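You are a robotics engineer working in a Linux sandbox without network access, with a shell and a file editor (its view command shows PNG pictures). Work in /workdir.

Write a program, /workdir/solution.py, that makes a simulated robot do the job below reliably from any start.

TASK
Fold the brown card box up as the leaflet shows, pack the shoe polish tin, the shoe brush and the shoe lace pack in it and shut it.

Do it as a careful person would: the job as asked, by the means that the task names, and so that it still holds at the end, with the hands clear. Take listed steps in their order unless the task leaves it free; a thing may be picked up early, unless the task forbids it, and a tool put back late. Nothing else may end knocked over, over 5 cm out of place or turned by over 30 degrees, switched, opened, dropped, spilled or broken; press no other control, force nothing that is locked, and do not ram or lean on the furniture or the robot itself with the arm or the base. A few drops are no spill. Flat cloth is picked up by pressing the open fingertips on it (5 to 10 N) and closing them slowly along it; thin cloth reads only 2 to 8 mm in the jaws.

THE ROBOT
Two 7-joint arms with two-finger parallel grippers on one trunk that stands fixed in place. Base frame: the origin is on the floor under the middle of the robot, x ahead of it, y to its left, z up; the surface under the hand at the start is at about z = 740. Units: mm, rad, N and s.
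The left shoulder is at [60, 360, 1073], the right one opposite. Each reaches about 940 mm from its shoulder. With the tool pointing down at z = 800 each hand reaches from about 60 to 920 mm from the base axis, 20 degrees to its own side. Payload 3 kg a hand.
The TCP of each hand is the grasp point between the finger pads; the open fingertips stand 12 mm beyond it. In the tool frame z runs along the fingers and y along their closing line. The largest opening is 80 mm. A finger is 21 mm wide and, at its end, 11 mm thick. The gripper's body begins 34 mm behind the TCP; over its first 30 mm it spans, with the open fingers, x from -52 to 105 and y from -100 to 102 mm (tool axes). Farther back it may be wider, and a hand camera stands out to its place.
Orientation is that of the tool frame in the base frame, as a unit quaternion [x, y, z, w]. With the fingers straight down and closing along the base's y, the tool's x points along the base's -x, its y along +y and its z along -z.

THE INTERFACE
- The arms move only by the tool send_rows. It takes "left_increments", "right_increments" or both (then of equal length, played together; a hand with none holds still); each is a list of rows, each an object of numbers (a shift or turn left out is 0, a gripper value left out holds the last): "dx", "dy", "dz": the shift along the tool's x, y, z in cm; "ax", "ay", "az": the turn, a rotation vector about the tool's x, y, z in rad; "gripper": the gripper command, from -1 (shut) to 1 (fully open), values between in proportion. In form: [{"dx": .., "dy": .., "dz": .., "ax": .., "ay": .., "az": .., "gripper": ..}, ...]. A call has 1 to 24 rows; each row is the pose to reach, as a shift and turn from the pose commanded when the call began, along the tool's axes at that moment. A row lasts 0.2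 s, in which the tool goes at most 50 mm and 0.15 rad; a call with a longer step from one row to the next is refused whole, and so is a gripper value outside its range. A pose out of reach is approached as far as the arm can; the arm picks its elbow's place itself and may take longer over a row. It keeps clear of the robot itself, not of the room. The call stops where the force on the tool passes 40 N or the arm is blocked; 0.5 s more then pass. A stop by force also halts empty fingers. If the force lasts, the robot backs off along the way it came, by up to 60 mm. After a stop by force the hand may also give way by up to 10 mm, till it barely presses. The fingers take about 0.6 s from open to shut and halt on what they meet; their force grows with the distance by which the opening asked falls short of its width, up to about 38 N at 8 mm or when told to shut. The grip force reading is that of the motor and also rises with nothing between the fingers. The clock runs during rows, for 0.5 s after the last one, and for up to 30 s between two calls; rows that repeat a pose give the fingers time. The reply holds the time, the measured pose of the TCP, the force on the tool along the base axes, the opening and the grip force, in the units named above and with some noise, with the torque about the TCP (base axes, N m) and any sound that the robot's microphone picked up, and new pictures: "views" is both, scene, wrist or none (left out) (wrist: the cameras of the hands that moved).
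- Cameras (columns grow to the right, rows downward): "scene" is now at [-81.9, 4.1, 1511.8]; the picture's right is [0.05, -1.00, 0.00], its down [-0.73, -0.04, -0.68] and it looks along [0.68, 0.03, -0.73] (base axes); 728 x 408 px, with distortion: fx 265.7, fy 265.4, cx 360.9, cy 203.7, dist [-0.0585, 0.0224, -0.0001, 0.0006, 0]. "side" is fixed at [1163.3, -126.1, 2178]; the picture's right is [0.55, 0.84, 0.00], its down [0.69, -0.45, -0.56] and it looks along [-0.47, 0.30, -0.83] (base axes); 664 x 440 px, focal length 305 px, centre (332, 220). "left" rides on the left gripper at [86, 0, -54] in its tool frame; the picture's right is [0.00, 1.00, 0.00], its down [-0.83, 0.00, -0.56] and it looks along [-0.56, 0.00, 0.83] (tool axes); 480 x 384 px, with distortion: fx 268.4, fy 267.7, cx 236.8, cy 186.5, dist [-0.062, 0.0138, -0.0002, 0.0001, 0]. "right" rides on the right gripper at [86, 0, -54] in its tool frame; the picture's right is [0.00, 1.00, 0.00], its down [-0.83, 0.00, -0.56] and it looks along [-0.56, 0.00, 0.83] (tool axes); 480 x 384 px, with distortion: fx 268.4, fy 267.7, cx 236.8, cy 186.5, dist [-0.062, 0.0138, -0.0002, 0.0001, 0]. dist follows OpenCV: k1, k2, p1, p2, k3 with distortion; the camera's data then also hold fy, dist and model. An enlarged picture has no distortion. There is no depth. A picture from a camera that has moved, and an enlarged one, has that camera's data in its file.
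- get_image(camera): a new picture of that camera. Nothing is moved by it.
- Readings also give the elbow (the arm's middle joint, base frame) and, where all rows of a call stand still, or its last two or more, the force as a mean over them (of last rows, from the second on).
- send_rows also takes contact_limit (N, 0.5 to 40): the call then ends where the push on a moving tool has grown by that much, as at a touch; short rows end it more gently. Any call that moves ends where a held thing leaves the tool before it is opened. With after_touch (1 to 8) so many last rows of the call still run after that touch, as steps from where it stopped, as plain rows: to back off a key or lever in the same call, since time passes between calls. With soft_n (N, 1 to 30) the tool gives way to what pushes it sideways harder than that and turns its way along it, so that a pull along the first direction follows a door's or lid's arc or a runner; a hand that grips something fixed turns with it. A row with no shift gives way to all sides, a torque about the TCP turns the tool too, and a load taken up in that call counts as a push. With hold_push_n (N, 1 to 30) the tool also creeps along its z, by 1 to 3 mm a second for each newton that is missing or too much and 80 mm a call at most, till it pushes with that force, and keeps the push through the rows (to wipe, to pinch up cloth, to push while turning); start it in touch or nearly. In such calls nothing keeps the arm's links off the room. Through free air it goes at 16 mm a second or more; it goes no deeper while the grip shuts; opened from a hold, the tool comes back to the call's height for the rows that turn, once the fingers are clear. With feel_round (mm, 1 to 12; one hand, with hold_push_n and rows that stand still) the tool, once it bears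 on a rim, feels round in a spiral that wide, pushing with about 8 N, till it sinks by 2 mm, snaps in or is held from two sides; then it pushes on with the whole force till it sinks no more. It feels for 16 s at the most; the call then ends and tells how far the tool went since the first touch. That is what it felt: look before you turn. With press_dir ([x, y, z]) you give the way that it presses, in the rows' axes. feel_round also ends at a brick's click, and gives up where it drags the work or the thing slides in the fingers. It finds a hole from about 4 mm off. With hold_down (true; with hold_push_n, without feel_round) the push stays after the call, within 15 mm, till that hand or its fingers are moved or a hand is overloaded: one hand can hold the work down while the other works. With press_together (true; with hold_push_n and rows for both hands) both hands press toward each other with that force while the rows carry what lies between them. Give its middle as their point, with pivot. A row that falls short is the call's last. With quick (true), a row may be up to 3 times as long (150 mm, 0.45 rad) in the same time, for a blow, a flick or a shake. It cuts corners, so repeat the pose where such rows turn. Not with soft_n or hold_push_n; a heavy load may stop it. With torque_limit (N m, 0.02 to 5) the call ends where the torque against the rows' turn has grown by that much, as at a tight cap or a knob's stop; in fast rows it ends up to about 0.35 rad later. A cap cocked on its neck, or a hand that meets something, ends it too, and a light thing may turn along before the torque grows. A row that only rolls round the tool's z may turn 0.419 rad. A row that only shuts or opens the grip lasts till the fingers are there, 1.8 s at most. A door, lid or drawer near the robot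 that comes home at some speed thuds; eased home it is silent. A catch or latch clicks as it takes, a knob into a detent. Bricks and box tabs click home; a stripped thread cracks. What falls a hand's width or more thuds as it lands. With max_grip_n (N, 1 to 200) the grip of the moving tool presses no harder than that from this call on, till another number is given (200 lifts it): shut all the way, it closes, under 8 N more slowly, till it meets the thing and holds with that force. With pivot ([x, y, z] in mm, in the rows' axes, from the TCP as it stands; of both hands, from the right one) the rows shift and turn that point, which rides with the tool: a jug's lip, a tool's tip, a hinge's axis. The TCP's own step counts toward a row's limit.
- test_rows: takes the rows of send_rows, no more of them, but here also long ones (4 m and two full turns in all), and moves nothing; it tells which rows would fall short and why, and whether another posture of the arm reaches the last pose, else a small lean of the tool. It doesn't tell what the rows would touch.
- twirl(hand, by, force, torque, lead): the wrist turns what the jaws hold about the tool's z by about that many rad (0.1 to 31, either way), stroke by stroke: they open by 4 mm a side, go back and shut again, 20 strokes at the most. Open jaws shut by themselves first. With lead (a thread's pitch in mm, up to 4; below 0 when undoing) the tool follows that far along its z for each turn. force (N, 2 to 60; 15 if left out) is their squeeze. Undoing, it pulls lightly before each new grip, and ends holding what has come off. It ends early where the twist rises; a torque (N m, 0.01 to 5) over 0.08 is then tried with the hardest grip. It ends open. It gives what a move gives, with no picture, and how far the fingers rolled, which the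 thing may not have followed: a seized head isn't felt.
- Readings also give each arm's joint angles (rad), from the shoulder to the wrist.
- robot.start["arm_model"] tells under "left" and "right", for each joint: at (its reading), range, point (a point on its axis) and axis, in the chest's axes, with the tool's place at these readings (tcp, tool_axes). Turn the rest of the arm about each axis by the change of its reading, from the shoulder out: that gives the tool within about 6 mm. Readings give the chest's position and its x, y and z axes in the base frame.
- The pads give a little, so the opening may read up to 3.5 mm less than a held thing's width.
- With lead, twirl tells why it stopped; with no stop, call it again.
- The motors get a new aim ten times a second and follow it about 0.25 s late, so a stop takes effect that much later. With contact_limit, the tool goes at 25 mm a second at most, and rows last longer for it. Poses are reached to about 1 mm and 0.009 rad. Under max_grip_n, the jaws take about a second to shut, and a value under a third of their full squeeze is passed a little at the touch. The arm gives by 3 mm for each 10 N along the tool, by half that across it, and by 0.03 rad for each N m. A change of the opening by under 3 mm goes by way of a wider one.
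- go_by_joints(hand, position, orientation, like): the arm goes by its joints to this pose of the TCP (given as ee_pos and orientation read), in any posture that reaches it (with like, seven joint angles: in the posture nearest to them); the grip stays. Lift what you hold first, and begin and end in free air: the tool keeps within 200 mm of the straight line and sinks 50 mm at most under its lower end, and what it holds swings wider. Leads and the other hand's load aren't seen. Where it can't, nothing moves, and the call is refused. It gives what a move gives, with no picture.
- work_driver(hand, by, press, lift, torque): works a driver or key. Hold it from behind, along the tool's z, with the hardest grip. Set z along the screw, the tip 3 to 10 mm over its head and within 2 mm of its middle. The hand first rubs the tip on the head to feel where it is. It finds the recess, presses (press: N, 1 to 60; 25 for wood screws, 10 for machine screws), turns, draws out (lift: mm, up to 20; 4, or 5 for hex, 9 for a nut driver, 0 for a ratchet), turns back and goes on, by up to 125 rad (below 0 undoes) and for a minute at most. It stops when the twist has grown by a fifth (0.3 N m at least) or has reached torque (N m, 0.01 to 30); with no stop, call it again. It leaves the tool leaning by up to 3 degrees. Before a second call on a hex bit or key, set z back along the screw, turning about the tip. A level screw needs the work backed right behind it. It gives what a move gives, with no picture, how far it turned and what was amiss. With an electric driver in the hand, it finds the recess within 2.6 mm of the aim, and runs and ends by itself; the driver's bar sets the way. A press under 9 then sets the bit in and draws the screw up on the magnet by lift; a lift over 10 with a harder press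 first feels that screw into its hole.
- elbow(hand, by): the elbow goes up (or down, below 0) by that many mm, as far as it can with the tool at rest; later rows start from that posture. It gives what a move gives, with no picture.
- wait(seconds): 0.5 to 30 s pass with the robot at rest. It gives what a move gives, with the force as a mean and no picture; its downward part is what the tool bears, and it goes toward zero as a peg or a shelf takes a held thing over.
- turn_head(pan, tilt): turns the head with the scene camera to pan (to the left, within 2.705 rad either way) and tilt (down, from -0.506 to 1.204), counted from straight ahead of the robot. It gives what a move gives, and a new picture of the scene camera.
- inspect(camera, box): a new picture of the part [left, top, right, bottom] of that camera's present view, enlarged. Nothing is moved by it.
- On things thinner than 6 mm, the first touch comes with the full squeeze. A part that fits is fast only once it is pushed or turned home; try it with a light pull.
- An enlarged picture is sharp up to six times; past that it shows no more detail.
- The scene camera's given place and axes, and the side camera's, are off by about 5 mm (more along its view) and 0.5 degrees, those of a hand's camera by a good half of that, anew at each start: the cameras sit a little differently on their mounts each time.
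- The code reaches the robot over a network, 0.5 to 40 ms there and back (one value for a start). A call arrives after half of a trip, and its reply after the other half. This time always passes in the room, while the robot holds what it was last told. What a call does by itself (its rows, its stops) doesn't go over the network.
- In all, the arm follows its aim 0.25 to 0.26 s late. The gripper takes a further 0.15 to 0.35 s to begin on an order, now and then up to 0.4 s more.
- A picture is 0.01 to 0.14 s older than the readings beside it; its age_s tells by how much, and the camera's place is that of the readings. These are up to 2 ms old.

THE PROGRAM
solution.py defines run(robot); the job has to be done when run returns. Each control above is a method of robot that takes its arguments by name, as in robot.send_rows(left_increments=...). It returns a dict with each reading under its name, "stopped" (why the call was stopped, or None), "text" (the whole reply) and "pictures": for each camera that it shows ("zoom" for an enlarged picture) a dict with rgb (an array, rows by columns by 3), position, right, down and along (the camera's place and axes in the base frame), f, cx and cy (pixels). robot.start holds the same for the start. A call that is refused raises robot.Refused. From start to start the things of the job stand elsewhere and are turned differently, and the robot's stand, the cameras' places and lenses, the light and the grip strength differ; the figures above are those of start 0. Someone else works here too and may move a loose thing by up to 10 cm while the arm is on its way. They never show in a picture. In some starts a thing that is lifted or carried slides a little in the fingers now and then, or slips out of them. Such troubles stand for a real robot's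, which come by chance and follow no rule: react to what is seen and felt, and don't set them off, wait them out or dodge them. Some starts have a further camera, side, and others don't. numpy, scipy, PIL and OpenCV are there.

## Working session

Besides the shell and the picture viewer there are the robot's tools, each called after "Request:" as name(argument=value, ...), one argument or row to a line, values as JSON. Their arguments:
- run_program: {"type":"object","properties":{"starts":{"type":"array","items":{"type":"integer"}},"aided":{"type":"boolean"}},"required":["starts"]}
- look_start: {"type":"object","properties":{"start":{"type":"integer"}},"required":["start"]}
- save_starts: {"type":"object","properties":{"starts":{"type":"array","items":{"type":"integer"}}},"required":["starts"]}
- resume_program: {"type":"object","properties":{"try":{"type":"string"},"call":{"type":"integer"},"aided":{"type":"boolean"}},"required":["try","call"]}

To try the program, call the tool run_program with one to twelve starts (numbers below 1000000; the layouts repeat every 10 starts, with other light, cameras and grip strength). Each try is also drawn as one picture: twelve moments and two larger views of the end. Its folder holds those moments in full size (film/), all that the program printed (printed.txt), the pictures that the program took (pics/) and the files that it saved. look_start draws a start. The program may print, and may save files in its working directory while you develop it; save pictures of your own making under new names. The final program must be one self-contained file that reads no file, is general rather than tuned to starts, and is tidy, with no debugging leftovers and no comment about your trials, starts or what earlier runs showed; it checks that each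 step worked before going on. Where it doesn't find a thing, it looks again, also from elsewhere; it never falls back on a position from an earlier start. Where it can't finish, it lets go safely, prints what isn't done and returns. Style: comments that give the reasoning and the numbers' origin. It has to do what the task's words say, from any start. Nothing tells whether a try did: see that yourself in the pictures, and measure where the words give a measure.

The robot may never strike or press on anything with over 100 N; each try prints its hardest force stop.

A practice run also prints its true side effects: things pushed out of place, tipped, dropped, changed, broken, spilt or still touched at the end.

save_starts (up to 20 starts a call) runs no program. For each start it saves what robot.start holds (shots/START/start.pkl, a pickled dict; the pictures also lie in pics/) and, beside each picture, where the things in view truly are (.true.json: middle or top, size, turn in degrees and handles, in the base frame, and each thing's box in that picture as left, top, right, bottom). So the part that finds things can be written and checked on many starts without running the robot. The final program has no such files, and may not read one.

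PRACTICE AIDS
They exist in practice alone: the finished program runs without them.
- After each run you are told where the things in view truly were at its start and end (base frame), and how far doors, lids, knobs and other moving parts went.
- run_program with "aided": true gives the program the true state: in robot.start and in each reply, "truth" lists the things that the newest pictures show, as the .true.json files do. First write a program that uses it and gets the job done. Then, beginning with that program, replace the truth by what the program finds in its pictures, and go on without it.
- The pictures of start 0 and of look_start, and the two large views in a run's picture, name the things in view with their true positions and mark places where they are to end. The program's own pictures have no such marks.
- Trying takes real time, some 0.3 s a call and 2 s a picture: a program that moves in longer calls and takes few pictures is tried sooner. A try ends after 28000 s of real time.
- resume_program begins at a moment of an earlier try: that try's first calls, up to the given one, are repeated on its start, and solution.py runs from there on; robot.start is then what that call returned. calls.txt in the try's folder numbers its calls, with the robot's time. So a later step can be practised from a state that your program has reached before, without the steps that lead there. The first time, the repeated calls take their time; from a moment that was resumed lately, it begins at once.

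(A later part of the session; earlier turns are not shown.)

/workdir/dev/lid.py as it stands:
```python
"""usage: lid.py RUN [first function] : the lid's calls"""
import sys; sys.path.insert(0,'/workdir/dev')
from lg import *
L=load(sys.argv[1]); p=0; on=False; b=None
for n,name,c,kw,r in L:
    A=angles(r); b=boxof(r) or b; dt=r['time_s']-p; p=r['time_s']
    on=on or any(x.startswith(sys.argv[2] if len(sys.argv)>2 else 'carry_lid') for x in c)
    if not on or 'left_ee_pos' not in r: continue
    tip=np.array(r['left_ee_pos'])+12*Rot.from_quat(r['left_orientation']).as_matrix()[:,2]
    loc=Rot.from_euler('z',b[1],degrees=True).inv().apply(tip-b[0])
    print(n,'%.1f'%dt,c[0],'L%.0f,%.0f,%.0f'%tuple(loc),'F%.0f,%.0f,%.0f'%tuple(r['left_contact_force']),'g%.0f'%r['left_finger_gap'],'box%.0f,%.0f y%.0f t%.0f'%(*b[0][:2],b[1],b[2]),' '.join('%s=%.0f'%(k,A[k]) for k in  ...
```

Request:
run_program(
  starts=[110,111,113,114,115,116],
  aided=true,
)

```text
start 110: the program ran to its end; ended at 704 s after 293 calls; force stops 0; side effects: none; picture: runs/072_start110/film.png
truly, at the start (base frame, mm): brown card box middle [659.0, 35.0, 741.0], turned -127.0 degrees; shoe polish tin middle [605.0, 292.0, 749.0], turned -121.0 degrees; brown card box inside top [662.0, 33.0, 742.0], turned -127.0 degrees; shoe brush middle [641.0, -268.0, 751.0], turned -54.0 degrees; shoe lace pack middle [736.0, -251.0, 749.0], turned -92.0 degrees; brown card box left front ear middle [660.0, 158.0, 741.0], turned to -0.0 degrees (shut 90.0, open 0.0); brown card box left inner wall middle [757.0, 166.0, 741.0], turned to -0.0 degrees (shut 90.0, open 0.0); brown card box left wall top middle [740.0, 144.0, 741.0], turned to -0.0 degrees (shut 90.0, open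 0.0); brown card box left outer wall middle [723.0, 121.0, 741.0], turned to -0.0 degrees (shut 90.0, open 0.0); brown card box front wall middle [600.0, 80.0, 741.0], turned to 0.0 degrees (shut 90.0, open 0.0); brown card box right inner wall middle [561.0, -95.0, 741.0], turned to -0.0 degrees (shut 90.0, open 0.0); brown card box right wall top middle [578.0, -73.0, 741.0], turned to -0.0 degrees (shut 90.0, open 0.0); brown card box left back ear middle [777.0, 71.0, 741.0], turned to 0.0 degrees (shut 90.0, open 0.0); brown card box right back ear middle [658.0, -88.0, 741.0], turned to 0.0 degrees (shut 90.0, open 0.0); brown card box right outer wall middle [595.0, -50.0, 741.0], turned to -0.0 degrees (shut 90.0, open 0.0); brown card box right front ear middle [541.0, -1.0, 741.0], turned to -0.0 degrees (shut 90.0, open 0.0)
truly, at the end (base frame, mm): brown card box middle [564.0, 20.0, 741.0], turned -90.0 degrees; shoe polish tin middle [576.0, 56.0, 751.0], turned -116.0 degrees; brown card box inside top [568.0, 20.0, 742.0], turned -90.0 degrees; shoe brush middle [561.0, -29.0, 753.0], turned -174.0 degrees; shoe lace pack middle [554.0, 9.0, 751.0], turned -178.0 degrees; brown card box left lid wing middle [575.0, 94.0, 831.0], turned to 86.5 degrees (shut 90.0, open 0.0); brown card box right lid wing middle [576.0, -52.0, 831.0], turned to 90.6 degrees (shut 90.0, open 0.0); brown card box left wall top middle [564.0, 99.0, 793.0], turned to 89.8 degrees (shut 90.0, open 0.0); brown card box left back ear middle [591.0, 99.0, 765.0], turned to 89.4 degrees (shut 90.0, open 0.0); brown card box right wall top middle [565.0, -59.0, 793.0], turned to 86.4 degrees (shut 90.0, open 0.0); brown card box right back ear middle [592.0, -58.0, 765.0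], turned to 89.4 degrees (shut 90.0, open 0.0); brown card box left outer wall middle [564.0, 101.0, 767.0], turned to 89.5 degrees (shut 90.0, open 0.0); brown card box right outer wall middle [565.0, -61.0, 767.0], turned to 89.5 degrees (shut 90.0, open 0.0); brown card box left inner wall middle [564.0, 96.0, 768.0], turned to 89.4 degrees (shut 90.0, open 0.0); brown card box right inner wall middle [565.0, -56.0, 768.0], turned to 92.8 degrees (shut 90.0, open 0.0); brown card box left front ear middle [534.0, 98.0, 767.0], turned to 89.4 degrees (shut 90.0, open 0.0)
truly, parts that move: brown card box left front ear turns from 90 (shut) to 0 (open) degrees: -0 at the start, -4.2 to 155.4 on the way, 89.4 at the end; brown card box left inner wall turns from 90 (shut) to 0 (open) degrees: -0 at the start, -0 to 104.6 on the way, 89.4 at the end; brown card box left wall top turns from 90 (shut) to 0 (open) degrees: -0 at the start, -0.2 to 92.3 on the way, 89.8 at the end; brown card box left outer wall turns from 90 (shut) to 0 (open) degrees: -0 at the start, -2.7 to 90.7 on the way, 89.5 at the end; brown card box front wall turns from 90 (shut) to 0 (open) degrees: 0 at the start, 0 to 139.7 on the way, 85.8 at the end; brown card box right inner wall turns from 90 (shut) to 0 (open) degrees: -0 at the start, -0 to 118.2 on the way, 92.8 at the end; brown card box right wall top turns from 90 (shut) to 0 (open) degrees: -0 at the start, -0.4 to 88.5 on the way, 86.4 at the end; brown card box left back ear turns from 90 (shut) to 0 (open) degrees: 0 at the start, -3.9 to 154.7 on the way, 89.4 at the end
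mode 1
Stopped: the lid is not seen to be shut. Not done: fold in the right wing and the tuck flap, and shut the lid.

start 111: the program ran to its end; ended at 674 s after 278 calls; force stops 1, the hardest at 40 N; side effects: none; picture: runs/072_start111/film.png
truly, at the start (base frame, mm): brown card box middle [640.0, 74.0, 741.0], turned -71.0 degrees; shoe polish tin middle [625.0, 293.0, 749.0], turned -71.0 degrees; brown card box inside top [644.0, 75.0, 742.0], turned -71.0 degrees; shoe brush middle [624.0, -272.0, 751.0], turned -96.0 degrees; shoe lace pack middle [733.0, -318.0, 749.0], turned -86.0 degrees; brown card box left outer wall middle [606.0, 175.0, 741.0], turned to -0.0 degrees (shut 90.0, open 0.0); brown card box left wall top middle [597.0, 202.0, 741.0], turned to -0.0 degrees (shut 90.0, open 0.0); brown card box left front ear middle [540.0, 145.0, 741.0], turned to -0.0 degrees (shut 90.0, open 0.0); brown card box left inner wall middle [588.0, 228.0, 741.0], turned to -0.0 degrees (shut 90.0, open 0.0); brown card box left back ear middle [678.0, 191.0, 741.0], turned to 0.0 degrees (shut 90.0, open 0.0); brown card box front wall middle [570.0, 50.0, 741.0], turned to 0.0 degrees (shut 90.0, open 0.0); brown card box right inner wall middle [692.0, -81.0, 741.0], turned to -0.0 degrees (shut 90.0, open 0.0); brown card box back wall middle [711.0, 97.0, 741.0], turned to -0.0 degrees (shut 90.0, open 0.0); brown card box right wall top middle [684.0, -55.0, 741.0], turned to -0.0 degrees (shut 90.0, open 0.0); brown card box right front ear middle [603.0, -44.0, 741.0], turned to -0.0 degrees (shut 90.0, open 0.0); brown card box left lid wing middle [753.0, 208.0, 741.0], turned to 0.0 degrees (shut 90.0, open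 0.0)
truly, at the end (base frame, mm): brown card box middle [596.0, -13.0, 741.0], turned -87.0 degrees; shoe polish tin middle [600.0, 25.0, 751.0], turned -78.0 degrees; brown card box inside top [600.0, -13.0, 742.0], turned -87.0 degrees; shoe brush middle [603.0, -58.0, 753.0], turned -175.0 degrees; shoe lace pack middle [596.0, -22.0, 751.0], turned -177.0 degrees; brown card box right wall top middle [600.0, -92.0, 793.0], turned to 87.6 degrees (shut 90.0, open 0.0); brown card box right back ear middle [627.0, -91.0, 765.0], turned to 89.4 degrees (shut 90.0, open 0.0); brown card box right outer wall middle [600.0, -94.0, 767.0], turned to 89.5 degrees (shut 90.0, open 0.0); brown card box right lid wing middle [600.0, -86.0, 772.0], turned to 88.8 degrees (shut 90.0, open 0.0); brown card box right inner wall middle [599.0, -89.0, 768.0], turned to 91.6 degrees (shut 90.0, open 0.0); brown card box right front ear middle [570.0, -93.0, 767.0], turned to 89.4 degrees (shut 90.0, open 0.0); brown card box left wall top middle [592.0, 65.0, 793.0], turned to 90.9 degrees (shut 90.0, open 0.0); brown card box left outer wall middle [592.0, 68.0, 767.0], turned to 89.5 degrees (shut 90.0, open 0.0); brown card box left front ear middle [563.0, 64.0, 767.0], turned to 89.4 degrees (shut 90.0, open 0.0); brown card box left lid wing middle [594.0, 60.0, 772.0], turned to 88.8 degrees (shut 90.0, open 0.0); brown card box left inner wall middle [592.0, 63.0, 768.0], turned to 88.3 degrees (shut 90.0, open 0.0)
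truly, parts that move: brown card box left outer wall turns from 90 (shut) to 0 (open) degrees: -0 at the start, -2.1 to 90.7 on the way, 89.5 at the end; brown card box left wall top turns from 90 (shut) to 0 (open) degrees: -0 at the start, -0.6 to 92.9 on the way, 90.9 at the end; brown card box left front ear turns from 90 (shut) to 0 (open) degrees: -0 at the start, -3.1 to 158.1 on the way, 89.4 at the end; brown card box left inner wall turns from 90 (shut) to 0 (open) degrees: -0 at the start, -0 to 107.8 on the way, 88.3 at the end; brown card box left back ear turns from 90 (shut) to 0 (open) degrees: 0 at the start, -4.2 to 153 on the way, 89.3 at the end; brown card box front wall turns from 90 (shut) to 0 (open) degrees: 0 at the start, 0 to 139 on the way, 85.5 at the end; brown card box right inner wall turns from 90 (shut) to 0 (open) degrees: -0 at the start, -0 to 109.7 on the way, 91.6 at the end; brown card box back wall turns from 90 (shut) to 0 (open) degrees: -0 at the start, -0 to 89.8 on the way, 89.7 at the end
mode 0
The box is folded, packed and shut.

start 113: the program ran to its end; ended at 664 s after 278 calls; force stops 0; side effects: none; picture: runs/072_start113/film.png
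truly, at the start (base frame, mm): brown card box middle [647.0, 76.0, 741.0], turned -110.0 degrees; shoe polish tin middle [619.0, 326.0, 749.0], turned -111.0 degrees; brown card box inside top [651.0, 75.0, 742.0], turned -110.0 degrees; shoe brush middle [657.0, -292.0, 751.0], turned -103.0 degrees; shoe lace pack middle [726.0, -321.0, 749.0], turned -86.0 degrees; brown card box left front ear middle [612.0, 194.0, 741.0], turned to -0.0 degrees (shut 90.0, open 0.0); brown card box left wall top middle [692.0, 204.0, 741.0], turned to -0.0 degrees (shut 90.0, open 0.0); brown card box left inner wall middle [701.0, 230.0, 741.0], turned to -0.0 degrees (shut 90.0, open 0.0); brown card box left outer wall middle [683.0, 177.0, 741.0], turned to -0.0 degrees (shut 90.0, open 0.0); brown card box front wall middle [577.0, 101.0, 741.0], turned to 0.0 degrees (shut 90.0, open 0.0); brown card box right inner wall middle [592.0, -77.0, 741.0], turned to -0.0 degrees (shut 90.0, open 0.0); brown card box left back ear middle [749.0, 145.0, 741.0], turned to 0.0 degrees (shut 90.0, open 0.0); brown card box right wall top middle [602.0, -51.0, 741.0], turned to -0.0 degrees (shut 90.0, open 0.0); brown card box right outer wall middle [611.0, -25.0, 741.0], turned to -0.0 degrees (shut 90.0, open 0.0); brown card box right front ear middle [545.0, 7.0, 741.0], turned to -0.0 degrees (shut 90.0, open 0.0); brown card box right back ear middle [682.0, -42.0, 741.0], turned to 0.0 degrees (shut 90.0, open 0.0)
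truly, at the end (base frame, mm): brown card box middle [586.0, -1.0, 741.0], turned -91.0 degrees; shoe polish tin middle [600.0, 35.0, 751.0], turned -119.0 degrees; brown card box inside top [590.0, -1.0, 742.0], turned -91.0 degrees; shoe brush middle [592.0, -48.0, 753.0], turned 179.0 degrees; shoe lace pack middle [588.0, -11.0, 751.0], turned 179.0 degrees; brown card box right wall top middle [585.0, -80.0, 793.0], turned to 87.3 degrees (shut 90.0, open 0.0); brown card box right back ear middle [612.0, -80.0, 765.0], turned to 89.4 degrees (shut 90.0, open 0.0); brown card box right outer wall middle [585.0, -82.0, 767.0], turned to 89.5 degrees (shut 90.0, open 0.0); brown card box right inner wall middle [585.0, -77.0, 768.0], turned to 91.9 degrees (shut 90.0, open 0.0); brown card box right lid wing middle [585.0, -74.0, 772.0], turned to 88.8 degrees (shut 90.0, open 0.0); brown card box left wall top middle [587.0, 77.0, 793.0], turned to 89.8 degrees (shut 90.0, open 0.0); brown card box right front ear middle [555.0, -80.0, 767.0], turned to 89.4 degrees (shut 90.0, open 0.0); brown card box left outer wall middle [587.0, 80.0, 767.0], turned to 89.5 degrees (shut 90.0, open 0.0); brown card box left front ear middle [558.0, 78.0, 767.0], turned to 89.4 degrees (shut 90.0, open 0.0); brown card box left lid wing middle [587.0, 71.0, 772.0], turned to 91.3 degrees (shut 90.0, open 0.0); brown card box left inner wall middle [587.0, 75.0, 768.0], turned to 89.4 degrees (shut 90.0, open 0.0)
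truly, parts that move: brown card box left front ear turns from 90 (shut) to 0 (open) degrees: -0 at the start, -4.8 to 156.2 on the way, 89.4 at the end; brown card box left wall top turns from 90 (shut) to 0 (open) degrees: -0 at the start, -0.2 to 92.1 on the way, 89.8 at the end; brown card box left inner wall turns from 90 (shut) to 0 (open) degrees: -0 at the start, -0 to 106.6 on the way, 89.4 at the end; brown card box left outer wall turns from 90 (shut) to 0 (open) degrees: -0 at the start, -2.4 to 90.7 on the way, 89.5 at the end; brown card box front wall turns from 90 (shut) to 0 (open) degrees: 0 at the start, 0 to 140 on the way, 85.4 at the end; brown card box right inner wall turns from 90 (shut) to 0 (open) degrees: -0 at the start, -0 to 110 on the way, 91.9 at the end; brown card box left back ear turns from 90 (shut) to 0 (open) degrees: 0 at the start, -4.5 to 151.5 on the way, 89.3 at the end; brown card box right wall top turns from 90 (shut) to 0 (open) degrees: -0 at the start, -0.3 to 88 on the way, 87.3 at the end
mode 0
The box is folded, packed and shut.

start 114: the program ran to its end; ended at 809 s after 332 calls; force stops 0; side effects: none; picture: runs/072_start114/film.png
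truly, at the start (base frame, mm): brown card box middle [645.0, 62.0, 741.0], turned -66.0 degrees; shoe polish tin middle [640.0, 306.0, 749.0], turned -111.0 degrees; brown card box inside top [649.0, 63.0, 742.0], turned -66.0 degrees; shoe brush middle [627.0, -278.0, 751.0], turned -88.0 degrees; shoe lace pack middle [725.0, -288.0, 749.0], turned -90.0 degrees; brown card box left inner wall middle [580.0, 211.0, 741.0], turned to -0.0 degrees (shut 90.0, open 0.0); brown card box left wall top middle [591.0, 186.0, 741.0], turned to -0.0 degrees (shut 90.0, open 0.0); brown card box left outer wall middle [602.0, 160.0, 741.0], turned to -0.0 degrees (shut 90.0, open 0.0); brown card box left front ear middle [538.0, 123.0, 741.0], turned to -0.0 degrees (shut 90.0, open 0.0); brown card box left back ear middle [672.0, 182.0, 741.0], turned to 0.0 degrees (shut 90.0, open 0.0); brown card box left lid wing middle [745.0, 205.0, 741.0], turned to 0.0 degrees (shut 90.0, open 0.0); brown card box front wall middle [577.0, 32.0, 741.0], turned to 0.0 degrees (shut 90.0, open 0.0); brown card box back wall middle [713.0, 91.0, 741.0], turned to -0.0 degrees (shut 90.0, open 0.0); brown card box right front ear middle [618.0, -58.0, 741.0], turned to -0.0 degrees (shut 90.0, open 0.0); brown card box right inner wall middle [710.0, -88.0, 741.0], turned to -0.0 degrees (shut 90.0, open 0.0); brown card box right wall top middle [699.0, -62.0, 741.0], turned to -0.0 degrees (shut 90.0, open 0.0)
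truly, at the end (base frame, mm): brown card box middle [616.0, 15.0, 741.0], turned -88.0 degrees; shoe polish tin middle [623.0, 53.0, 751.0], turned -116.0 degrees; brown card box inside top [620.0, 15.0, 742.0], turned -88.0 degrees; shoe brush middle [618.0, -36.0, 753.0], turned -175.0 degrees; shoe lace pack middle [615.0, 2.0, 751.0], turned -174.0 degrees; brown card box right lid wing middle [638.0, -55.0, 837.0], turned to 96.4 degrees (shut 90.0, open 0.0); brown card box right wall top middle [619.0, -64.0, 793.0], turned to 86.9 degrees (shut 90.0, open 0.0); brown card box right back ear middle [646.0, -63.0, 765.0], turned to 89.4 degrees (shut 90.0, open 0.0); brown card box right outer wall middle [619.0, -66.0, 767.0], turned to 89.5 degrees (shut 90.0, open 0.0); brown card box right inner wall middle [619.0, -61.0, 768.0], turned to 92.3 degrees (shut 90.0, open 0.0); brown card box right front ear middle [589.0, -65.0, 768.0], turned to 89.3 degrees (shut 90.0, open 0.0); brown card box left lid wing middle [633.0, 87.0, 837.0], turned to 91.8 degrees (shut 90.0, open 0.0); brown card box left wall top middle [613.0, 93.0, 793.0], turned to 89.8 degrees (shut 90.0, open 0.0); brown card box lid middle [654.0, 16.0, 839.0], turned to 10.3 degrees (shut 90.0, open 0.0); brown card box tuck flap middle [622.0, 15.0, 892.0], turned to 63.4 degrees (shut 90.0, open 0.0); brown card box left front ear middle [583.0, 92.0, 768.0], turned to 89.3 degrees (shut 90.0, open 0.0)
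truly, parts that move: brown card box left inner wall turns from 90 (shut) to 0 (open) degrees: -0 at the start, -0 to 106.4 on the way, 89.4 at the end; brown card box left wall top turns from 90 (shut) to 0 (open) degrees: -0 at the start, -0.4 to 92.1 on the way, 89.8 at the end; brown card box left outer wall turns from 90 (shut) to 0 (open) degrees: -0 at the start, -2.3 to 90.7 on the way, 89.5 at the end; brown card box left front ear turns from 90 (shut) to 0 (open) degrees: -0 at the start, -2.3 to 155 on the way, 89.3 at the end; brown card box left back ear turns from 90 (shut) to 0 (open) degrees: 0 at the start, -4.6 to 152.2 on the way, 89.4 at the end; brown card box left lid wing turns from 90 (shut) to 0 (open) degrees: 0 at the start, -1.9 to 167.1 on the way, 91.8 at the end; brown card box front wall turns from 90 (shut) to 0 (open) degrees: 0 at the start, 0 to 138.5 on the way, 83.5 at the end; brown card box back wall turns from 90 (shut) to 0 (open) degrees: -0 at the start, -0 to 91.5 on the way, 91.3 at the end
mode 2
The box is folded, packed and shut.

start 115: the program ran to its end; ended at 817 s after 333 calls; force stops 0; side effects: none; picture: runs/072_start115/film.png
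truly, at the start (base frame, mm): brown card box middle [631.0, -54.0, 741.0], turned -103.0 degrees; shoe polish tin middle [666.0, 297.0, 749.0], turned -101.0 degrees; brown card box inside top [635.0, -55.0, 742.0], turned -103.0 degrees; shoe brush middle [619.0, -309.0, 751.0], turned -75.0 degrees; shoe lace pack middle [727.0, -329.0, 749.0], turned -82.0 degrees; brown card box left inner wall middle [668.0, 105.0, 741.0], turned to -0.0 degrees (shut 90.0, open 0.0); brown card box left wall top middle [662.0, 78.0, 741.0], turned to -0.0 degrees (shut 90.0, open 0.0); brown card box right inner wall middle [594.0, -212.0, 741.0], turned to -0.0 degrees (shut 90.0, open 0.0); brown card box left outer wall middle [655.0, 50.0, 741.0], turned to -0.0 degrees (shut 90.0, open 0.0); brown card box left front ear middle [583.0, 59.0, 741.0], turned to -0.0 degrees (shut 90.0, open 0.0); brown card box right wall top middle [600.0, -185.0, 741.0], turned to -0.0 degrees (shut 90.0, open 0.0); brown card box right outer wall middle [606.0, -158.0, 741.0], turned to -0.0 degrees (shut 90.0, open 0.0); brown card box left back ear middle [724.0, 26.0, 741.0], turned to 0.0 degrees (shut 90.0, open 0.0); brown card box right back ear middle [679.0, -167.0, 741.0], turned to 0.0 degrees (shut 90.0, open 0.0); brown card box right front ear middle [537.0, -134.0, 741.0], turned to -0.0 degrees (shut 90.0, open 0.0); brown card box right lid wing middle [755.0, -177.0, 741.0], turned to 0.0 degrees (shut 90.0, open 0.0)
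truly, at the end (base frame, mm): brown card box middle [630.0, 82.0, 741.0], turned -79.0 degrees; shoe polish tin middle [624.0, 104.0, 751.0], turned -103.0 degrees; brown card box inside top [633.0, 83.0, 742.0], turned -79.0 degrees; shoe brush middle [648.0, 27.0, 753.0], turned -167.0 degrees; shoe lace pack middle [626.0, 59.0, 751.0], turned -167.0 degrees; brown card box right wall top middle [645.0, 5.0, 793.0], turned to 86.5 degrees (shut 90.0, open 0.0); brown card box right lid wing middle [643.0, 14.0, 814.0], turned to 99.0 degrees (shut 90.0, open 0.0); brown card box right back ear middle [672.0, 11.0, 765.0], turned to 89.4 degrees (shut 90.0, open 0.0); brown card box right outer wall middle [646.0, 3.0, 767.0], turned to 89.5 degrees (shut 90.0, open 0.0); brown card box right inner wall middle [645.0, 8.0, 768.0], turned to 92.6 degrees (shut 90.0, open 0.0); brown card box left lid wing middle [615.0, 150.0, 814.0], turned to 101.0 degrees (shut 90.0, open 0.0); brown card box right front ear middle [615.0, -1.0, 768.0], turned to 89.3 degrees (shut 90.0, open 0.0); brown card box left wall top middle [614.0, 160.0, 793.0], turned to 89.4 degrees (shut 90.0, open 0.0); brown card box tuck flap middle [589.0, 74.0, 851.0], turned to 67.4 degrees (shut 90.0, open 0.0); brown card box left front ear middle [584.0, 153.0, 768.0], turned to 89.3 degrees (shut 90.0, open 0.0); brown card box left outer wall middle [613.0, 162.0, 767.0], turned to 89.5 degrees (shut 90.0, open 0.0)
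truly, parts that move: brown card box left inner wall turns from 90 (shut) to 0 (open) degrees: -0 at the start, -0 to 106.8 on the way, 89.7 at the end; brown card box left wall top turns from 90 (shut) to 0 (open) degrees: -0 at the start, -0.3 to 91.9 on the way, 89.4 at the end; brown card box right inner wall turns from 90 (shut) to 0 (open) degrees: -0 at the start, -0 to 109.6 on the way, 92.6 at the end; brown card box left outer wall turns from 90 (shut) to 0 (open) degrees: -0 at the start, -2 to 90.7 on the way, 89.5 at the end; brown card box left front ear turns from 90 (shut) to 0 (open) degrees: -0 at the start, -3 to 155.8 on the way, 89.3 at the end; brown card box right wall top turns from 90 (shut) to 0 (open) degrees: -0 at the start, -0.4 to 87.8 on the way, 86.5 at the end; brown card box right outer wall turns from 90 (shut) to 0 (open) degrees: -0 at the start, -1.6 to 90.8 on the way, 89.5 at the end; brown card box left back ear turns from 90 (shut) to 0 (open) degrees: 0 at the start, -4.4 to 153.2 on the way, 89.4 at the end
mode 1
Stopped: the lid does not shut. Not done: fold in the right wing and the tuck flap, and shut the lid.

start 116: the program ran to its end; ended at 655 s after 268 calls; force stops 0; side effects: care box flap is still touched; picture: runs/072_start116/film.png
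truly, at the start (base frame, mm): brown card box middle [654.0, 24.0, 741.0], turned -62.0 degrees; shoe polish tin middle [661.0, 277.0, 749.0], turned -99.0 degrees; brown card box inside top [657.0, 26.0, 742.0], turned -62.0 degrees; shoe brush middle [640.0, -274.0, 751.0], turned -59.0 degrees; shoe lace pack middle [740.0, -285.0, 749.0], turned -90.0 degrees; brown card box left inner wall middle [578.0, 168.0, 741.0], turned to -0.0 degrees (shut 90.0, open 0.0); brown card box left wall top middle [591.0, 144.0, 741.0], turned to -0.0 degrees (shut 90.0, open 0.0); brown card box right front ear middle [635.0, -98.0, 741.0], turned to -0.0 degrees (shut 90.0, open 0.0); brown card box left outer wall middle [604.0, 119.0, 741.0], turned to -0.0 degrees (shut 90.0, open 0.0); brown card box right inner wall middle [729.0, -121.0, 741.0], turned to -0.0 degrees (shut 90.0, open 0.0); brown card box left back ear middle [672.0, 145.0, 741.0], turned to 0.0 degrees (shut 90.0, open 0.0); brown card box right wall top middle [716.0, -96.0, 741.0], turned to -0.0 degrees (shut 90.0, open 0.0); brown card box left front ear middle [543.0, 78.0, 741.0], turned to -0.0 degrees (shut 90.0, open 0.0); brown card box right outer wall middle [703.0, -71.0, 741.0], turned to -0.0 degrees (shut 90.0, open 0.0); brown card box left lid wing middle [744.0, 174.0, 741.0], turned to 0.0 degrees (shut 90.0, open 0.0); brown card box back wall middle [720.0, 58.0, 741.0], turned to -0.0 degrees (shut 90.0, open 0.0)
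truly, at the end (base frame, mm): brown card box middle [532.0, 277.0, 766.0], turned 70.0 degrees; shoe polish tin middle [551.0, 254.0, 763.0], turned 47.0 degrees; brown card box inside top [529.0, 278.0, 769.0], turned 70.0 degrees; shoe brush middle [565.0, 329.0, 773.0], turned -18.0 degrees; shoe lace pack middle [560.0, 295.0, 766.0], turned -20.0 degrees; brown card box tuck flap middle [631.0, 242.0, 831.0], turned to 4.5 degrees (shut 90.0, open 0.0); brown card box lid middle [565.0, 266.0, 834.0], turned to 57.8 degrees (shut 90.0, open 0.0); brown card box right lid wing middle [590.0, 334.0, 815.0], turned to 89.5 degrees (shut 90.0, open 0.0); brown card box front wall middle [585.0, 258.0, 762.0], turned to 85.9 degrees (shut 90.0, open 0.0); brown card box left lid wing middle [541.0, 197.0, 815.0], turned to 89.0 degrees (shut 90.0, open 0.0); brown card box right front ear middle [595.0, 338.0, 773.0], turned to 89.4 degrees (shut 90.0, open 0.0); brown card box left wall top middle [531.0, 194.0, 811.0], turned to 90.1 degrees (shut 90.0, open 0.0); brown card box right inner wall middle [571.0, 344.0, 789.0], turned to 92.1 degrees (shut 90.0, open 0.0); brown card box right outer wall middle [573.0, 349.0, 789.0], turned to 89.5 degrees (shut 90.0, open 0.0); brown card box left front ear middle [542.0, 190.0, 773.0], turned to 89.4 degrees (shut 90.0, open 0.0); brown card box back wall middle [507.0, 286.0, 814.0], turned to 91.5 degrees (shut 90.0, open 0.0)
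truly, parts that move: brown card box left inner wall turns from 90 (shut) to 0 (open) degrees: -0 at the start, -0 to 107.2 on the way, 89.1 at the end; brown card box left wall top turns from 90 (shut) to 0 (open) degrees: -0 at the start, -0.4 to 92.1 on the way, 90.1 at the end; brown card box right front ear turns from 90 (shut) to 0 (open) degrees: -0 at the start, -2.3 to 155.6 on the way, 89.4 at the end; brown card box left outer wall turns from 90 (shut) to 0 (open) degrees: -0 at the start, -2.4 to 90.6 on the way, 89.5 at the end; brown card box right inner wall turns from 90 (shut) to 0 (open) degrees: -0 at the start, -0 to 111.4 on the way, 92.1 at the end; brown card box left back ear turns from 90 (shut) to 0 (open) degrees: 0 at the start, -4.5 to 153.9 on the way, 89.4 at the end; brown card box right wall top turns from 90 (shut) to 0 (open) degrees: -0 at the start, -0.2 to 88.6 on the way, 87.1 at the end; brown card box left front ear turns from 90 (shut) to 0 (open) degrees: -0 at the start, -2.3 to 154.8 on the way, 89.4 at the end
mode 1
Stopped: the lid is not seen to be shut. Not done: fold in the right wing and the tuck flap, and shut the lid.
```

```bash
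cd /workdir; for s in 110 116; do echo == $s; python3 dev/lid.py 072_start$s lower_ | cut -c1-170; grep "look_at_lid" runs/072_start$s/dev.txt | cut -c1-260; done
```

```text
== 110
280 6.4 carry_lid:3 L40,-2,111 F0,0,1 g28 box564,21 y1 t2 bW=92 Lid=-4 tuck=145 LLidw=86 RLidw=91 
281 1.6 carry_lid:3 L19,-2,96 F-0,0,10 g38 box572,21 y1 t0 bW=92 Lid=12 tuck=130 LLidw=86 RLidw=91 
282 1.5 lower_:8 L-5,-1,95 F0,0,4 g80 box572,20 y1 t0 bW=92 Lid=20 tuck=78 LLidw=86 RLidw=91 
283 1.2 lower_:8 L-14,-0,84 F-0,0,4 g80 box573,21 y0 t0 bW=92 Lid=34 tuck=77 LLidw=86 RLidw=91 
284 1.1 lower_:8 L-16,-0,79 F-2,4,18 g80 box572,21 y0 t0 bW=92 Lid=40 tuck=75 LLidw=87 RLidw=91 
285 4.6 lower_:9 L-16,0,79 F-1,3,17 g80 box572,20 y1 t0 bW=92 Lid=40 tuck=75 LLidw=87 RLidw=91 
286 2.5 shut_lid:10 L-12,0,139 F-1,1,0 g80 box564,20 y0 t0 bW=92 Lid=21 tuck=74 LLidw=86 RLidw=91 
287 1.8 look_at_lid:2 L14,213,148 F-0,-1,-0 g0 box564,20 y0 t0 tuck=74 LLidw=86 RLidw=91 
288 1.5 look_at_lid:6 L14,214,148 F0,-0,-0 g0 box564,20 y0 t0 LLidw=86 RLidw=91 
289 8.9 look_at_lid:5 L131,180,108 F-1,-0,-0 g80 box564,20 y0 t0 LLidw=86 RLidw=91 
290 0.7 look_at_lid:5 L156,169,108 F-0,0,0 g80 box564,20 y0 t0 Lid=21 LLidw=86 RLidw=91 
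291 1.4 look_at_lid:6 L106,166,110 F-0,-0,2 g80 box564,20 y0 t0 LLidw=86 RLidw=91 
292 5.6 let_go:6 L106,234,128 F-0,-0,-0 g80 box564,20 y0 t0 bW=92 Lid=21 LLidw=86 RLidw=91 
293 2.5 let_go:6 L106,234,128 F0,-0,-0 g80 box564,20 y0 t0 LLidw=86 RLidw=91 
[288] t685 ['look_at_lid:8', 'shut_lid:11'] 1.9s box [564.1  24.4] y0.8 q0.50 err [0.1 4.4] 0.6 fW=86(?) bW=90(?) Lid=25(?) tuck=88(?) LfE=89(?) LbE=89(89) LoW=89(90) LWt=90(90) LiW=90(89) LLidw=88(86) RfE=89(89) RbE=89(89) RoW=90(90) RWt=90(86) RiW=90(93) RLi
[288] t685 ['look_at_lid:8', 'shut_lid:11'] 1.5s box [588.9  20.6] y1.4 q0.09 err [24.9  0.6] 1.2 fW=86(?) bW=88(?) Lid=46(?) tuck=72(?) LfE=89(?) LbE=89(89) LoW=89(90) LWt=90(90) LiW=90(89) LLidw=88(86) RfE=89(89) RbE=89(89) RoW=90(90) RWt=90(86) RiW=90(93) R
[291] t696 ['look_at_lid:8', 'shut_lid:11'] 1.6s box [554. -32.] y-11.0 q0.10 err [-10. -52.] -11.2 fW=86(?) bW=90(?) Lid=98(?) tuck=88(?) LfE=89(89) LbE=89(89) LoW=89(90) LWt=90(90) LiW=90(89) LLidw=88(86) RfE=89(?) RbE=89(89) RoW=90(90) RWt=90(86) RiW=90(93)
[291] t696 ['look_at_lid:8', 'shut_lid:11'] 1.4s box [587.8  21.2] y-0.7 q0.11 err [23.8  1.2] -0.9 fW=86(?) bW=88(?) Lid=46(?) tuck=72(?) LfE=89(89) LbE=89(89) LoW=89(90) LWt=90(90) LiW=90(89) LLidw=88(86) RfE=89(?) RbE=89(89) RoW=90(90) RWt=90(86) RiW=90(93)
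== 116
255 10.2 carry_lid:3 L3,-2,111 F-0,-0,2 g38 box598,2 y0 t0 bW=90 Lid=27 tuck=114 LLidw=89 RLidw=91 
256 1.6 carry_lid:3 L-10,-1,90 F-0,0,1 g38 box598,1 y1 t0 bW=90 Lid=44 tuck=122 LLidw=89 RLidw=91 
257 1.5 lower_:8 L-12,-1,94 F0,0,1 g80 box577,0 y3 t0 bW=92 Lid=25 tuck=68 LLidw=89 RLidw=91 
258 1.1 lower_:8 L-14,-0,84 F0,-1,2 g80 box571,-1 y3 t0 bW=92 Lid=35 tuck=67 LLidw=89 RLidw=91 
259 1.2 lower_:8 L-16,-0,80 F2,3,21 g80 box571,-1 y3 t0 bW=92 Lid=38 tuck=66 LLidw=89 RLidw=91 
260 4.5 lower_:9 L-16,-1,80 F0,3,22 g80 box571,-1 y3 t0 bW=92 Lid=39 tuck=66 LLidw=89 RLidw=91 
261 2.5 shut_lid:10 L-12,-1,139 F-1,1,-1 g80 box562,-1 y2 t0 bW=92 Lid=20 tuck=67 LLidw=89 RLidw=91 
262 1.8 look_at_lid:2 L-28,52,151 F-1,-1,3 g1 box626,201 y48 t0 bW=92 Lid=51 tuck=-52 LLidw=89 RLidw=91 
263 1.3 look_at_lid:6 L-28,52,151 F-1,-0,2 g1 box626,201 y48 t0 bW=92 Lid=51 tuck=-52 LLidw=89 RLidw=91 
264 9.1 look_at_lid:5 L-151,63,109 F1,0,0 g80 box559,286 y162 t44 bW=92 Lid=55 tuck=9 LLidw=89 RLidw=90 
265 1.5 look_at_lid:5 L-167,64,106 F0,-0,1 g80 box571,282 y162 t64 bW=92 Lid=55 tuck=4 LLidw=89 RLidw=90 
266 2.1 look_at_lid:6 L-152,58,111 F-0,-1,1 g80 box538,275 y160 t44 bW=92 Lid=61 tuck=4 LLidw=89 RLidw=90 
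267 6.7 let_go:6 L-133,-6,129 F1,0,1 g80 box532,277 y160 t32 bW=92 Lid=58 tuck=4 LLidw=89 RLidw=90 
268 2.5 let_go:6 L-133,-6,129 F0,-0,-0 g80 box532,277 y160 t32 bW=92 Lid=58 tuck=4 LLidw=89 RLidw=90 
[263] t633 ['look_at_lid:8', 'shut_lid:11'] 1.8s box [657.6 141.9] y-2.4 q0.06 err [ 31.6 -59.1] -50.4 fW=86(86) bW=90(92) Lid=99(51) tuck=88(-52) LfE=89(89) LbE=89(89) LoW=90(90) LWt=90(90) LiW=90(89) LLidw=91(89) RfE=89(?) RbE=89(?) RoW=90(?) RWt=90(?) RiW=9
[263] t633 ['look_at_lid:8', 'shut_lid:11'] 1.7s box [640.2 139.9] y-3.8 q0.02 err [ 14.2 -61.1] -51.8 fW=86(86) bW=88(92) Lid=-2(51) tuck=72(-52) LfE=89(89) LbE=89(89) LoW=90(90) LWt=90(90) LiW=90(89) LLidw=91(89) RfE=89(?) RbE=89(?) RoW=90(?) RWt=90(?) RiW=9
[266] t646 ['look_at_lid:8', 'shut_lid:11'] 2.5s box [ 455.1 -156.7] y7.6 q0.09 err [ -82.9 -431.7] -152.4 fW=86(86) bW=90(92) Lid=120(61) tuck=88(4) LfE=89(89) LbE=89(89) LoW=90(90) LWt=90(?) LiW=90(89) LLidw=91(89) RfE=89(?) RbE=89(?) RoW=90(?) RWt=90(87) Ri
[266] t646 ['look_at_lid:8', 'shut_lid:11'] 1.6s box [592.9   7.2] y0.0 q0.01 err [  54.9 -267.8] -160.0 fW=86(86) bW=88(92) Lid=46(61) tuck=72(4) LfE=89(89) LbE=89(89) LoW=90(90) LWt=90(?) LiW=90(89) LLidw=91(89) RfE=89(?) RbE=89(?) RoW=90(?) RWt=90(87) RiW=9
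```

```bash
cd /workdir && for s in 114; do echo == $s; python3 dev/lid.py 072_start$s lower_ | cut -c1-170; grep "look_at_lid\|recentred" runs/072_start$s/dev.txt | cut -c1-200; done; grep NOTE runs/072_start111/dev.txt | cut -c1-200
```

```text
== 114
271 11.2 carry_lid:3 L4,-4,111 F1,1,2 g40 box592,10 y0 t0 bW=90 Lid=26 tuck=112 LLidw=89 RLidw=92 
272 7.3 shut_lid:10 L12,-4,180 F0,-0,-1 g56 box589,10 y2 t0 bW=90 Lid=11 tuck=63 LLidw=89 RLidw=92 
273 1.8 look_at_lid:2 L-17,210,150 F0,1,-0 g0 box589,10 y2 t0 tuck=63 LLidw=89 RLidw=92 
274 1.3 look_at_lid:6 L-17,210,150 F-0,-0,-0 g0 box589,10 y2 t0 Lid=11 LLidw=89 RLidw=92 
[270] t632 ['side_look:2', 'recentred:3'] 0.9s box [592.   10.9] y-1.1 q0.78 err [-1.  -0.1] -0.1 fW=86(?) bW=84(83) Lid=0(4) tuck=100(98) LfE=89(?) LbE=89(89) LoW=90(?) LWt=90(90) LiW=90(?) LLidw=91(
[274] t654 ['look_at_lid:8', 'shut_lid:11'] 2.0s box [587.9  10. ] y1.9 q0.77 err [-1.1  0. ] 0.0 fW=86(?) bW=90(?) Lid=10(11) tuck=88(?) LfE=89(89) LbE=89(?) LoW=90(90) LWt=90(90) LiW=90(?) LLidw=91(
[274] t654 ['look_at_lid:8', 'shut_lid:11'] 1.6s box [587.6  10.1] y1.9 q0.77 err [-1.4  0.1] 0.0 fW=86(?) bW=88(?) Lid=14(11) tuck=72(?) LfE=89(89) LbE=89(?) LoW=90(90) LWt=90(90) LiW=90(?) LLidw=91(
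[298] t711 ['side_look:2', 'recentred:3'] 1.1s box [605.8   9.6] y0.2 q0.55 err [-0.2  0.6] -0.8 fW=86(?) bW=84(90) Lid=0(10) tuck=100(83) LfE=89(?) LbE=89(89) LoW=90(?) LWt=90(90) LiW=90(?) LLidw=91(
[300] t724 ['side_look:2', 'recentred:3'] 0.9s box [605.2   8.8] y1.6 q0.67 err [-0.8 -0.2] -0.4 fW=86(86) bW=91(92) Lid=25(36) tuck=116(88) LfE=89(89) LbE=89(?) LoW=90(?) LWt=90(90) LiW=90(89) LLidw=
[305] t734 ['look_at_lid:8', 'shut_lid:11'] 2.4s box [600.5   9.4] y2.1 q0.75 err [-1.5 -0.6] 0.1 fW=86(?) bW=90(?) Lid=35(32) tuck=88(?) LfE=89(89) LbE=89(?) LoW=90(90) LWt=90(90) LiW=90(?) LLidw=91(
[305] t734 ['look_at_lid:8', 'shut_lid:11'] 1.9s box [600.4   9.4] y2.1 q0.66 err [-1.6 -0.6] 0.0 fW=86(?) bW=88(?) Lid=38(32) tuck=72(?) LfE=89(89) LbE=89(?) LoW=90(90) LWt=90(90) LiW=90(?) LLidw=91(
[329] t796 ['side_look:2', 'recentred:3'] 0.8s box [614.3  14.4] y1.9 q0.62 err [-1.7 -0.6] -0.1 fW=86(?) bW=84(91) Lid=0(6) tuck=100(92) LfE=89(?) LbE=89(89) LoW=90(?) LWt=90(90) LiW=90(?) LLidw=91(9
[332] t809 ['look_at_lid:8', 'shut_lid:11'] 2.2s box [614.9  14.5] y2.0 q0.69 err [-1.1 -0.5] -0.0 fW=86(?) bW=90(?) Lid=85(10) tuck=88(63) LfE=89(89) LbE=89(?) LoW=90(?) LWt=90(90) LiW=90(?) LLidw=91
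[332] t809 ['look_at_lid:8', 'shut_lid:11'] 1.5s box [614.9  14.4] y2.4 q0.69 err [-1.1 -0.6] 0.4 fW=86(?) bW=88(?) Lid=15(10) tuck=72(63) LfE=89(89) LbE=89(?) LoW=90(?) LWt=90(90) LiW=90(?) LLidw=91(
   NOTE 137 ['latch:14', 'roll_in:7'] None ['heard: click']
   NOTE 151 ['raise_side:20', 'achieve:5'] stopped in row 12 (left hand): the force on the tool passed its limit at 40 N (the readings are from after the stop); the commanded pose is now the measured 
   NOTE 176 ['latch:7', 'roll_in:7'] None ['heard: click']Traceback (most recent call last):
  File "/workdir/dev/lid.py", line 6, in <module>
    A=angles(r); b=boxof(r) or b; dt=r['time_s']-p; p=r['time_s']
                                     ~^^^^^^^^^^
KeyError: 'time_s'
```

```bash
cd /workdir && sed -i "s/^    A=angles(r); b=boxof(r) or b; dt=/    if 'time_s' not in r: continue\n&/" dev/lid.py && python3 dev/lid.py 072_start110 break_tuck | head -13 | cut -c1-170; grep NOTE runs/072_start110/dev.txt | cut -c1-260; echo; python3 dev/lid.py 072_start114 reopen | head -32 | cut -c1-150; for s in 111 113; do echo == $s; python3 dev/lid.py 072_start$s lower_ | head -9 | cut -c1-130; done; python3 dev/lg.py 072_start111 146 153 LoW,LWt,LiW,fW,bW,LfE,LbE
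```

```text
268 4.1 break_tuck:7 L58,1,161 F-1,0,-0 g2 box597,19 y0 t0 bW=84 Lid=-1 tuck=40 LLidw=86 RLidw=153 
269 1.1 break_tuck:8 L58,-0,161 F0,0,0 g20 box597,20 y0 t0 bW=84 Lid=-1 tuck=30 LLidw=86 RLidw=153 
270 1.0 break_tuck:9 L39,1,195 F0,1,-0 g20 box597,20 y0 t0 bW=84 Lid=-1 tuck=30 LLidw=86 RLidw=153 
271 1.5 wedge_tuck:3 L86,-1,204 F-1,-1,-0 g60 box597,20 y0 t0 bW=84 Lid=-1 tuck=30 LLidw=86 RLidw=153 
272 3.2 wedge_tuck:4 L67,2,141 F-0,0,3 g60 box593,24 y-5 t6 bW=84 Lid=0 tuck=104 LLidw=86 RLidw=153 
273 1.3 wedge_tuck:5 L49,-0,142 F-1,0,1 g37 box599,22 y-2 t1 bW=84 Lid=0 tuck=102 LLidw=86 RLidw=152 
274 1.1 leave_wing:2 L50,-1,142 F-1,-0,2 g37 box598,23 y-3 t0 bW=84 Lid=-1 tuck=103 LLidw=86 RLidw=91 
275 1.6 leave_wing:3 L50,-0,142 F-0,0,2 g37 box598,23 y-3 t0 bW=84 Lid=-1 tuck=103 LLidw=86 RLidw=91 
276 5.3 check_flaps:4 L49,-1,142 F-2,0,2 g37 box599,23 y-3 t0 bW=84 Lid=-0 tuck=103 LLidw=86 RLidw=91 
277 0.8 check_flaps:4 L50,-1,142 F-0,0,1 g37 box599,23 y-3 t0 bW=84 Lid=-0 tuck=103 LLidw=86 RLidw=91 
278 5.5 check_flaps:5 L48,0,142 F-1,-1,1 g37 box600,22 y-3 t0 bW=84 Lid=-0 tuck=102 LLidw=86 RLidw=91 
279 1.4 side_look:2 L49,-0,142 F-0,1,1 g37 box600,23 y-3 t0 bW=84 Lid=0 tuck=102 LLidw=86 RLidw=91 
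280 6.4 carry_lid:3 L40,-2,111 F0,0,1 g28 box564,21 y1 t2 bW=92 Lid=-4 tuck=145 LLidw=86 RLidw=91 
   NOTE 144 ['latch:14', 'roll_in:7'] None ['heard: click']
   NOTE 172 ['latch:7', 'roll_in:7'] None ['heard: click']
   NOTE 224 ['carry:2', 'put_in:14'] stopped in row 9 (right hand): the held thing left the tool; the commanded pose is now the measured one []

276 9.0 reopen:8 L93,176,110 F0,0,0 g80 box589,10 y2 t0 LLidw=89 RLidw=92 
277 0.8 reopen:8 L122,164,106 F-1,1,-1 g80 box589,10 y2 t0 Lid=11 LLidw=89 RLidw=92 
278 1.9 reopen:9 L99,101,131 F-0,-0,-0 g80 box589,10 y2 t0 Lid=11 tuck=63 LLidw=89 RLidw=92 
279 3.2 reopen:10 L57,55,124 F0,-0,-0 g80 box591,10 y1 t0 Lid=7 tuck=63 LLidw=134 RLidw=134 
280 4.1 reopen:11 L30,54,119 F0,0,0 g11 box593,9 y2 t0 Lid=12 tuck=63 LLidw=156 RLidw=154 
281 1.5 reopen:13 L37,56,120 F-0,-1,-0 g13 box593,7 y2 t0 Lid=6 tuck=63 LLidw=150 RLidw=155 
282 0.9 reopen:13 L41,56,120 F1,0,0 g13 box596,7 y2 t0 Lid=2 tuck=63 LLidw=152 RLidw=157 
283 0.9 reopen:13 L47,55,122 F0,-0,1 g13 box596,8 y2 t3 Lid=2 tuck=63 LLidw=154 RLidw=160 
284 3.0 reopen:15 L41,55,122 F1,0,-0 g13 box600,10 y0 t0 bW=90 Lid=3 tuck=63 LLidw=159 RLidw=160 
285 1.6 leave_wing:2 L37,55,122 F0,-1,-1 g80 box600,10 y0 t0 bW=90 Lid=4 tuck=63 LLidw=90 RLidw=161 
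286 1.5 leave_wing:3 L52,165,110 F0,-1,1 g80 box600,10 y0 t0 bW=90 Lid=4 tuck=63 LLidw=90 RLidw=161 
287 5.3 reopen:17 L-42,183,193 F-1,-1,-0 g50 box601,10 y0 t0 bW=90 Lid=4 tuck=63 LLidw=90 RLidw=160 
288 2.7 reopen:17 L59,4,210 F0,-0,0 g50 box601,11 y-1 t0 bW=90 Lid=4 tuck=63 LLidw=90 RLidw=160 
290 1.3 wedge_tuck:3 L73,3,203 F1,-0,-0 g60 box601,11 y-1 t0 bW=90 Lid=4 tuck=63 LLidw=90 RLidw=160 
291 3.1 wedge_tuck:4 L48,2,142 F-0,-0,2 g60 box601,11 y-1 t1 bW=90 Lid=7 tuck=91 LLidw=90 RLidw=163 
292 1.4 wedge_tuck:5 L37,1,144 F-1,-0,0 g37 box602,11 y-1 t0 bW=90 Lid=6 tuck=89 LLidw=90 RLidw=162 
293 1.6 leave_wing:2 L37,1,144 F-1,-0,0 g37 box602,11 y-1 t0 bW=90 Lid=6 tuck=89 LLidw=90 RLidw=102 
294 1.5 leave_wing:3 L36,1,144 F-1,0,1 g37 box603,10 y0 t0 bW=90 Lid=8 tuck=87 LLidw=90 RLidw=93 
295 5.3 check_flaps:4 L34,1,144 F-0,1,1 g37 box605,10 y1 t0 bW=90 Lid=9 tuck=85 LLidw=90 RLidw=93 
296 0.7 check_flaps:4 L34,1,144 F-0,1,0 g37 box605,10 y1 t0 bW=90 Lid=9 tuck=85 LLidw=90 RLidw=93 
297 4.9 check_flaps:5 L33,1,144 F-0,-0,2 g37 box606,9 y1 t0 bW=90 Lid=10 tuck=84 LLidw=90 RLidw=93 
298 1.3 side_look:2 L33,2,144 F-1,1,1 g37 box606,9 y1 t0 bW=90 Lid=10 tuck=83 LLidw=90 RLidw=93 
299 11.5 carry_lid:3 L-14,1,112 F1,-0,0 g37 box606,9 y2 t0 bW=92 Lid=36 tuck=88 LLidw=90 RLidw=93 
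300 1.2 side_look:2 L-14,1,112 F0,-1,1 g37 box606,9 y2 t0 bW=92 Lid=36 tuck=88 LLidw=90 RLidw=93 
301 3.2 carry_lid:3 L-30,1,80 F-0,-0,1 g37 box620,11 y2 t0 bW=92 Lid=60 tuck=98 LLidw=90 RLidw=93 
302 1.1 carry_lid:3 L-32,-0,78 F-2,-0,3 g37 box621,11 y2 t0 bW=92 Lid=62 tuck=93 LLidw=90 RLidw=93 stopped in row 3 (left hand): the force on the too
303 2.9 shut_lid:10 L-40,-1,143 F-1,0,0 g53 box602,10 y2 t0 Lid=32 tuck=63 LLidw=90 RLidw=93 
304 2.1 look_at_lid:2 L-32,214,150 F1,-1,-1 g0 box602,10 y2 t0 LLidw=90 RLidw=93 
305 1.4 look_at_lid:6 L-32,214,150 F-0,0,1 g0 box602,10 y2 t0 Lid=32 LLidw=90 RLidw=93 
307 9.8 reopen:8 L91,175,109 F1,0,1 g80 box602,10 y2 t0 LLidw=90 RLidw=93 
308 1.5 reopen:8 L120,165,108 F-1,-0,-1 g80 box602,10 y2 t0 LLidw=90 RLidw=93 
309 3.3 reopen:9 L62,102,141 F-1,0,-1 g80 box602,10 y2 t0 Lid=32 LLidw=90 RLidw=93 
== 111
266 10.5 carry_lid:3 L4,-3,111 F-0,-0,2 g37 box601,-14 y1 t0 bW=88 Lid=28 tuck=114 LLidw=86 RLidw=88 
267 1.1 side_look:2 L5,-3,111 F-0,-0,3 g37 box601,-14 y1 t0 bW=88 Lid=28 tuck=114 LLidw=86 RLidw=88 
268 2.4 carry_lid:3 L-16,-4,79 F-1,0,2 g37 box601,-13 y2 t0 bW=89 Lid=58 tuck=118 LLidw=88 RLidw=88 
269 1.2 carry_lid:3 L-23,-5,69 F-1,-0,1 g38 box601,-12 y3 t0 bW=89 Lid=69 tuck=110 LLidw=88 RLidw=88 
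270 1.8 carry_lid:3 L-31,-4,70 F-1,0,2 g55 box598,-14 y3 t0 bW=90 Lid=70 tuck=98 LLidw=88 RLidw=88 
271 1.5 lower_lid:8 L-33,-5,60 F1,-0,1 g55 box596,-14 y3 t0 bW=90 Lid=91 tuck=88 LLidw=89 RLidw=89 
272 2.0 lower_lid:10 L-34,-5,58 F0,-1,3 g54 box596,-13 y3 t0 bW=90 Lid=93 tuck=86 LLidw=89 RLidw=89 
273 1.9 lower_lid:10 L-33,-5,58 F-2,1,7 g54 box596,-13 y3 t0 bW=90 Lid=93 tuck=86 LLidw=89 RLidw=89 
274 4.6 lower_lid:13 L-33,-5,58 F-2,1,7 g54 box596,-13 y3 t0 bW=90 Lid=93 tuck=86 LLidw=89 RLidw=89 
== 113
267 6.3 carry_lid:3 L5,-6,111 F-0,-1,2 g36 box590,-1 y-3 t0 bW=89 Lid=28 tuck=116 LLidw=91 RLidw=87 
268 1.1 side_look:2 L4,-6,110 F-1,-1,2 g36 box590,0 y-2 t0 bW=89 Lid=28 tuck=116 LLidw=91 RLidw=87 
269 2.4 carry_lid:3 L-16,-6,78 F1,1,2 g36 box590,0 y-1 t0 bW=91 Lid=55 tuck=122 LLidw=91 RLidw=88 
270 1.1 carry_lid:3 L-22,-6,70 F-1,1,3 g37 box590,-2 y-1 t0 bW=92 Lid=65 tuck=116 LLidw=91 RLidw=88 
271 1.7 carry_lid:3 L-31,-6,69 F0,0,1 g56 box588,-2 y-1 t0 bW=92 Lid=68 tuck=100 LLidw=91 RLidw=88 
272 1.5 lower_lid:8 L-33,-6,58 F-0,2,4 g55 box586,-1 y-1 t0 bW=92 Lid=91 tuck=88 LLidw=91 RLidw=89 
273 2.0 lower_lid:10 L-34,-6,58 F0,2,6 g55 box587,-1 y-1 t0 bW=92 Lid=91 tuck=88 LLidw=91 RLidw=89 
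274 4.5 lower_lid:13 L-34,-7,58 F0,1,6 g55 box587,-1 y-1 t0 bW=92 Lid=91 tuck=88 LLidw=91 RLidw=89 
275 2.5 lower_lid:14 L-32,-7,96 F1,0,-0 g56 box586,-1 y-1 t0 bW=92 Lid=91 tuck=88 LLidw=91 RLidw=89 
146 raise_side:15 L-21,210,61 g0 | box596,-17 y3 LoW=1 LWt=-0 LiW=0 fW=86 bW=83
147 raise_side:16 L-23,209,14 g0 | box596,-17 y3 LoW=1 LWt=-0 LiW=0 fW=86 bW=83
148 raise_side:17 R-51,-57,40 g2 | box596,-18 y3 t8 LoW=1 LWt=-0 LiW=0 fW=86 bW=83
149 raise_side:18 L-21,173,12 g0 | box596,-18 y3 t8 LoW=4 LWt=2 LiW=2 fW=86 bW=83 LfE=90
150 raise_side:19 L-22,173,16 g0 R-51,-52,36 g2 | box597,-18 y3 LoW=14 LWt=9 LiW=8 fW=86 LfE=90 LbE=86
151 raise_side:20 L-20,109,39 g14 | box596,-17 y3 LoW=64 LWt=1 LiW=1 fW=86 LfE=90 LbE=86 STOP
152 withdraw:6 L-42,211,120 g1 | box596,-17 y3 LWt=1 LiW=1 fW=86 bW=83
153 withdraw:6 L-44,214,120 g0 | box596,-17 y3 LiW=1 fW=86 bW=83 LfE=90
```

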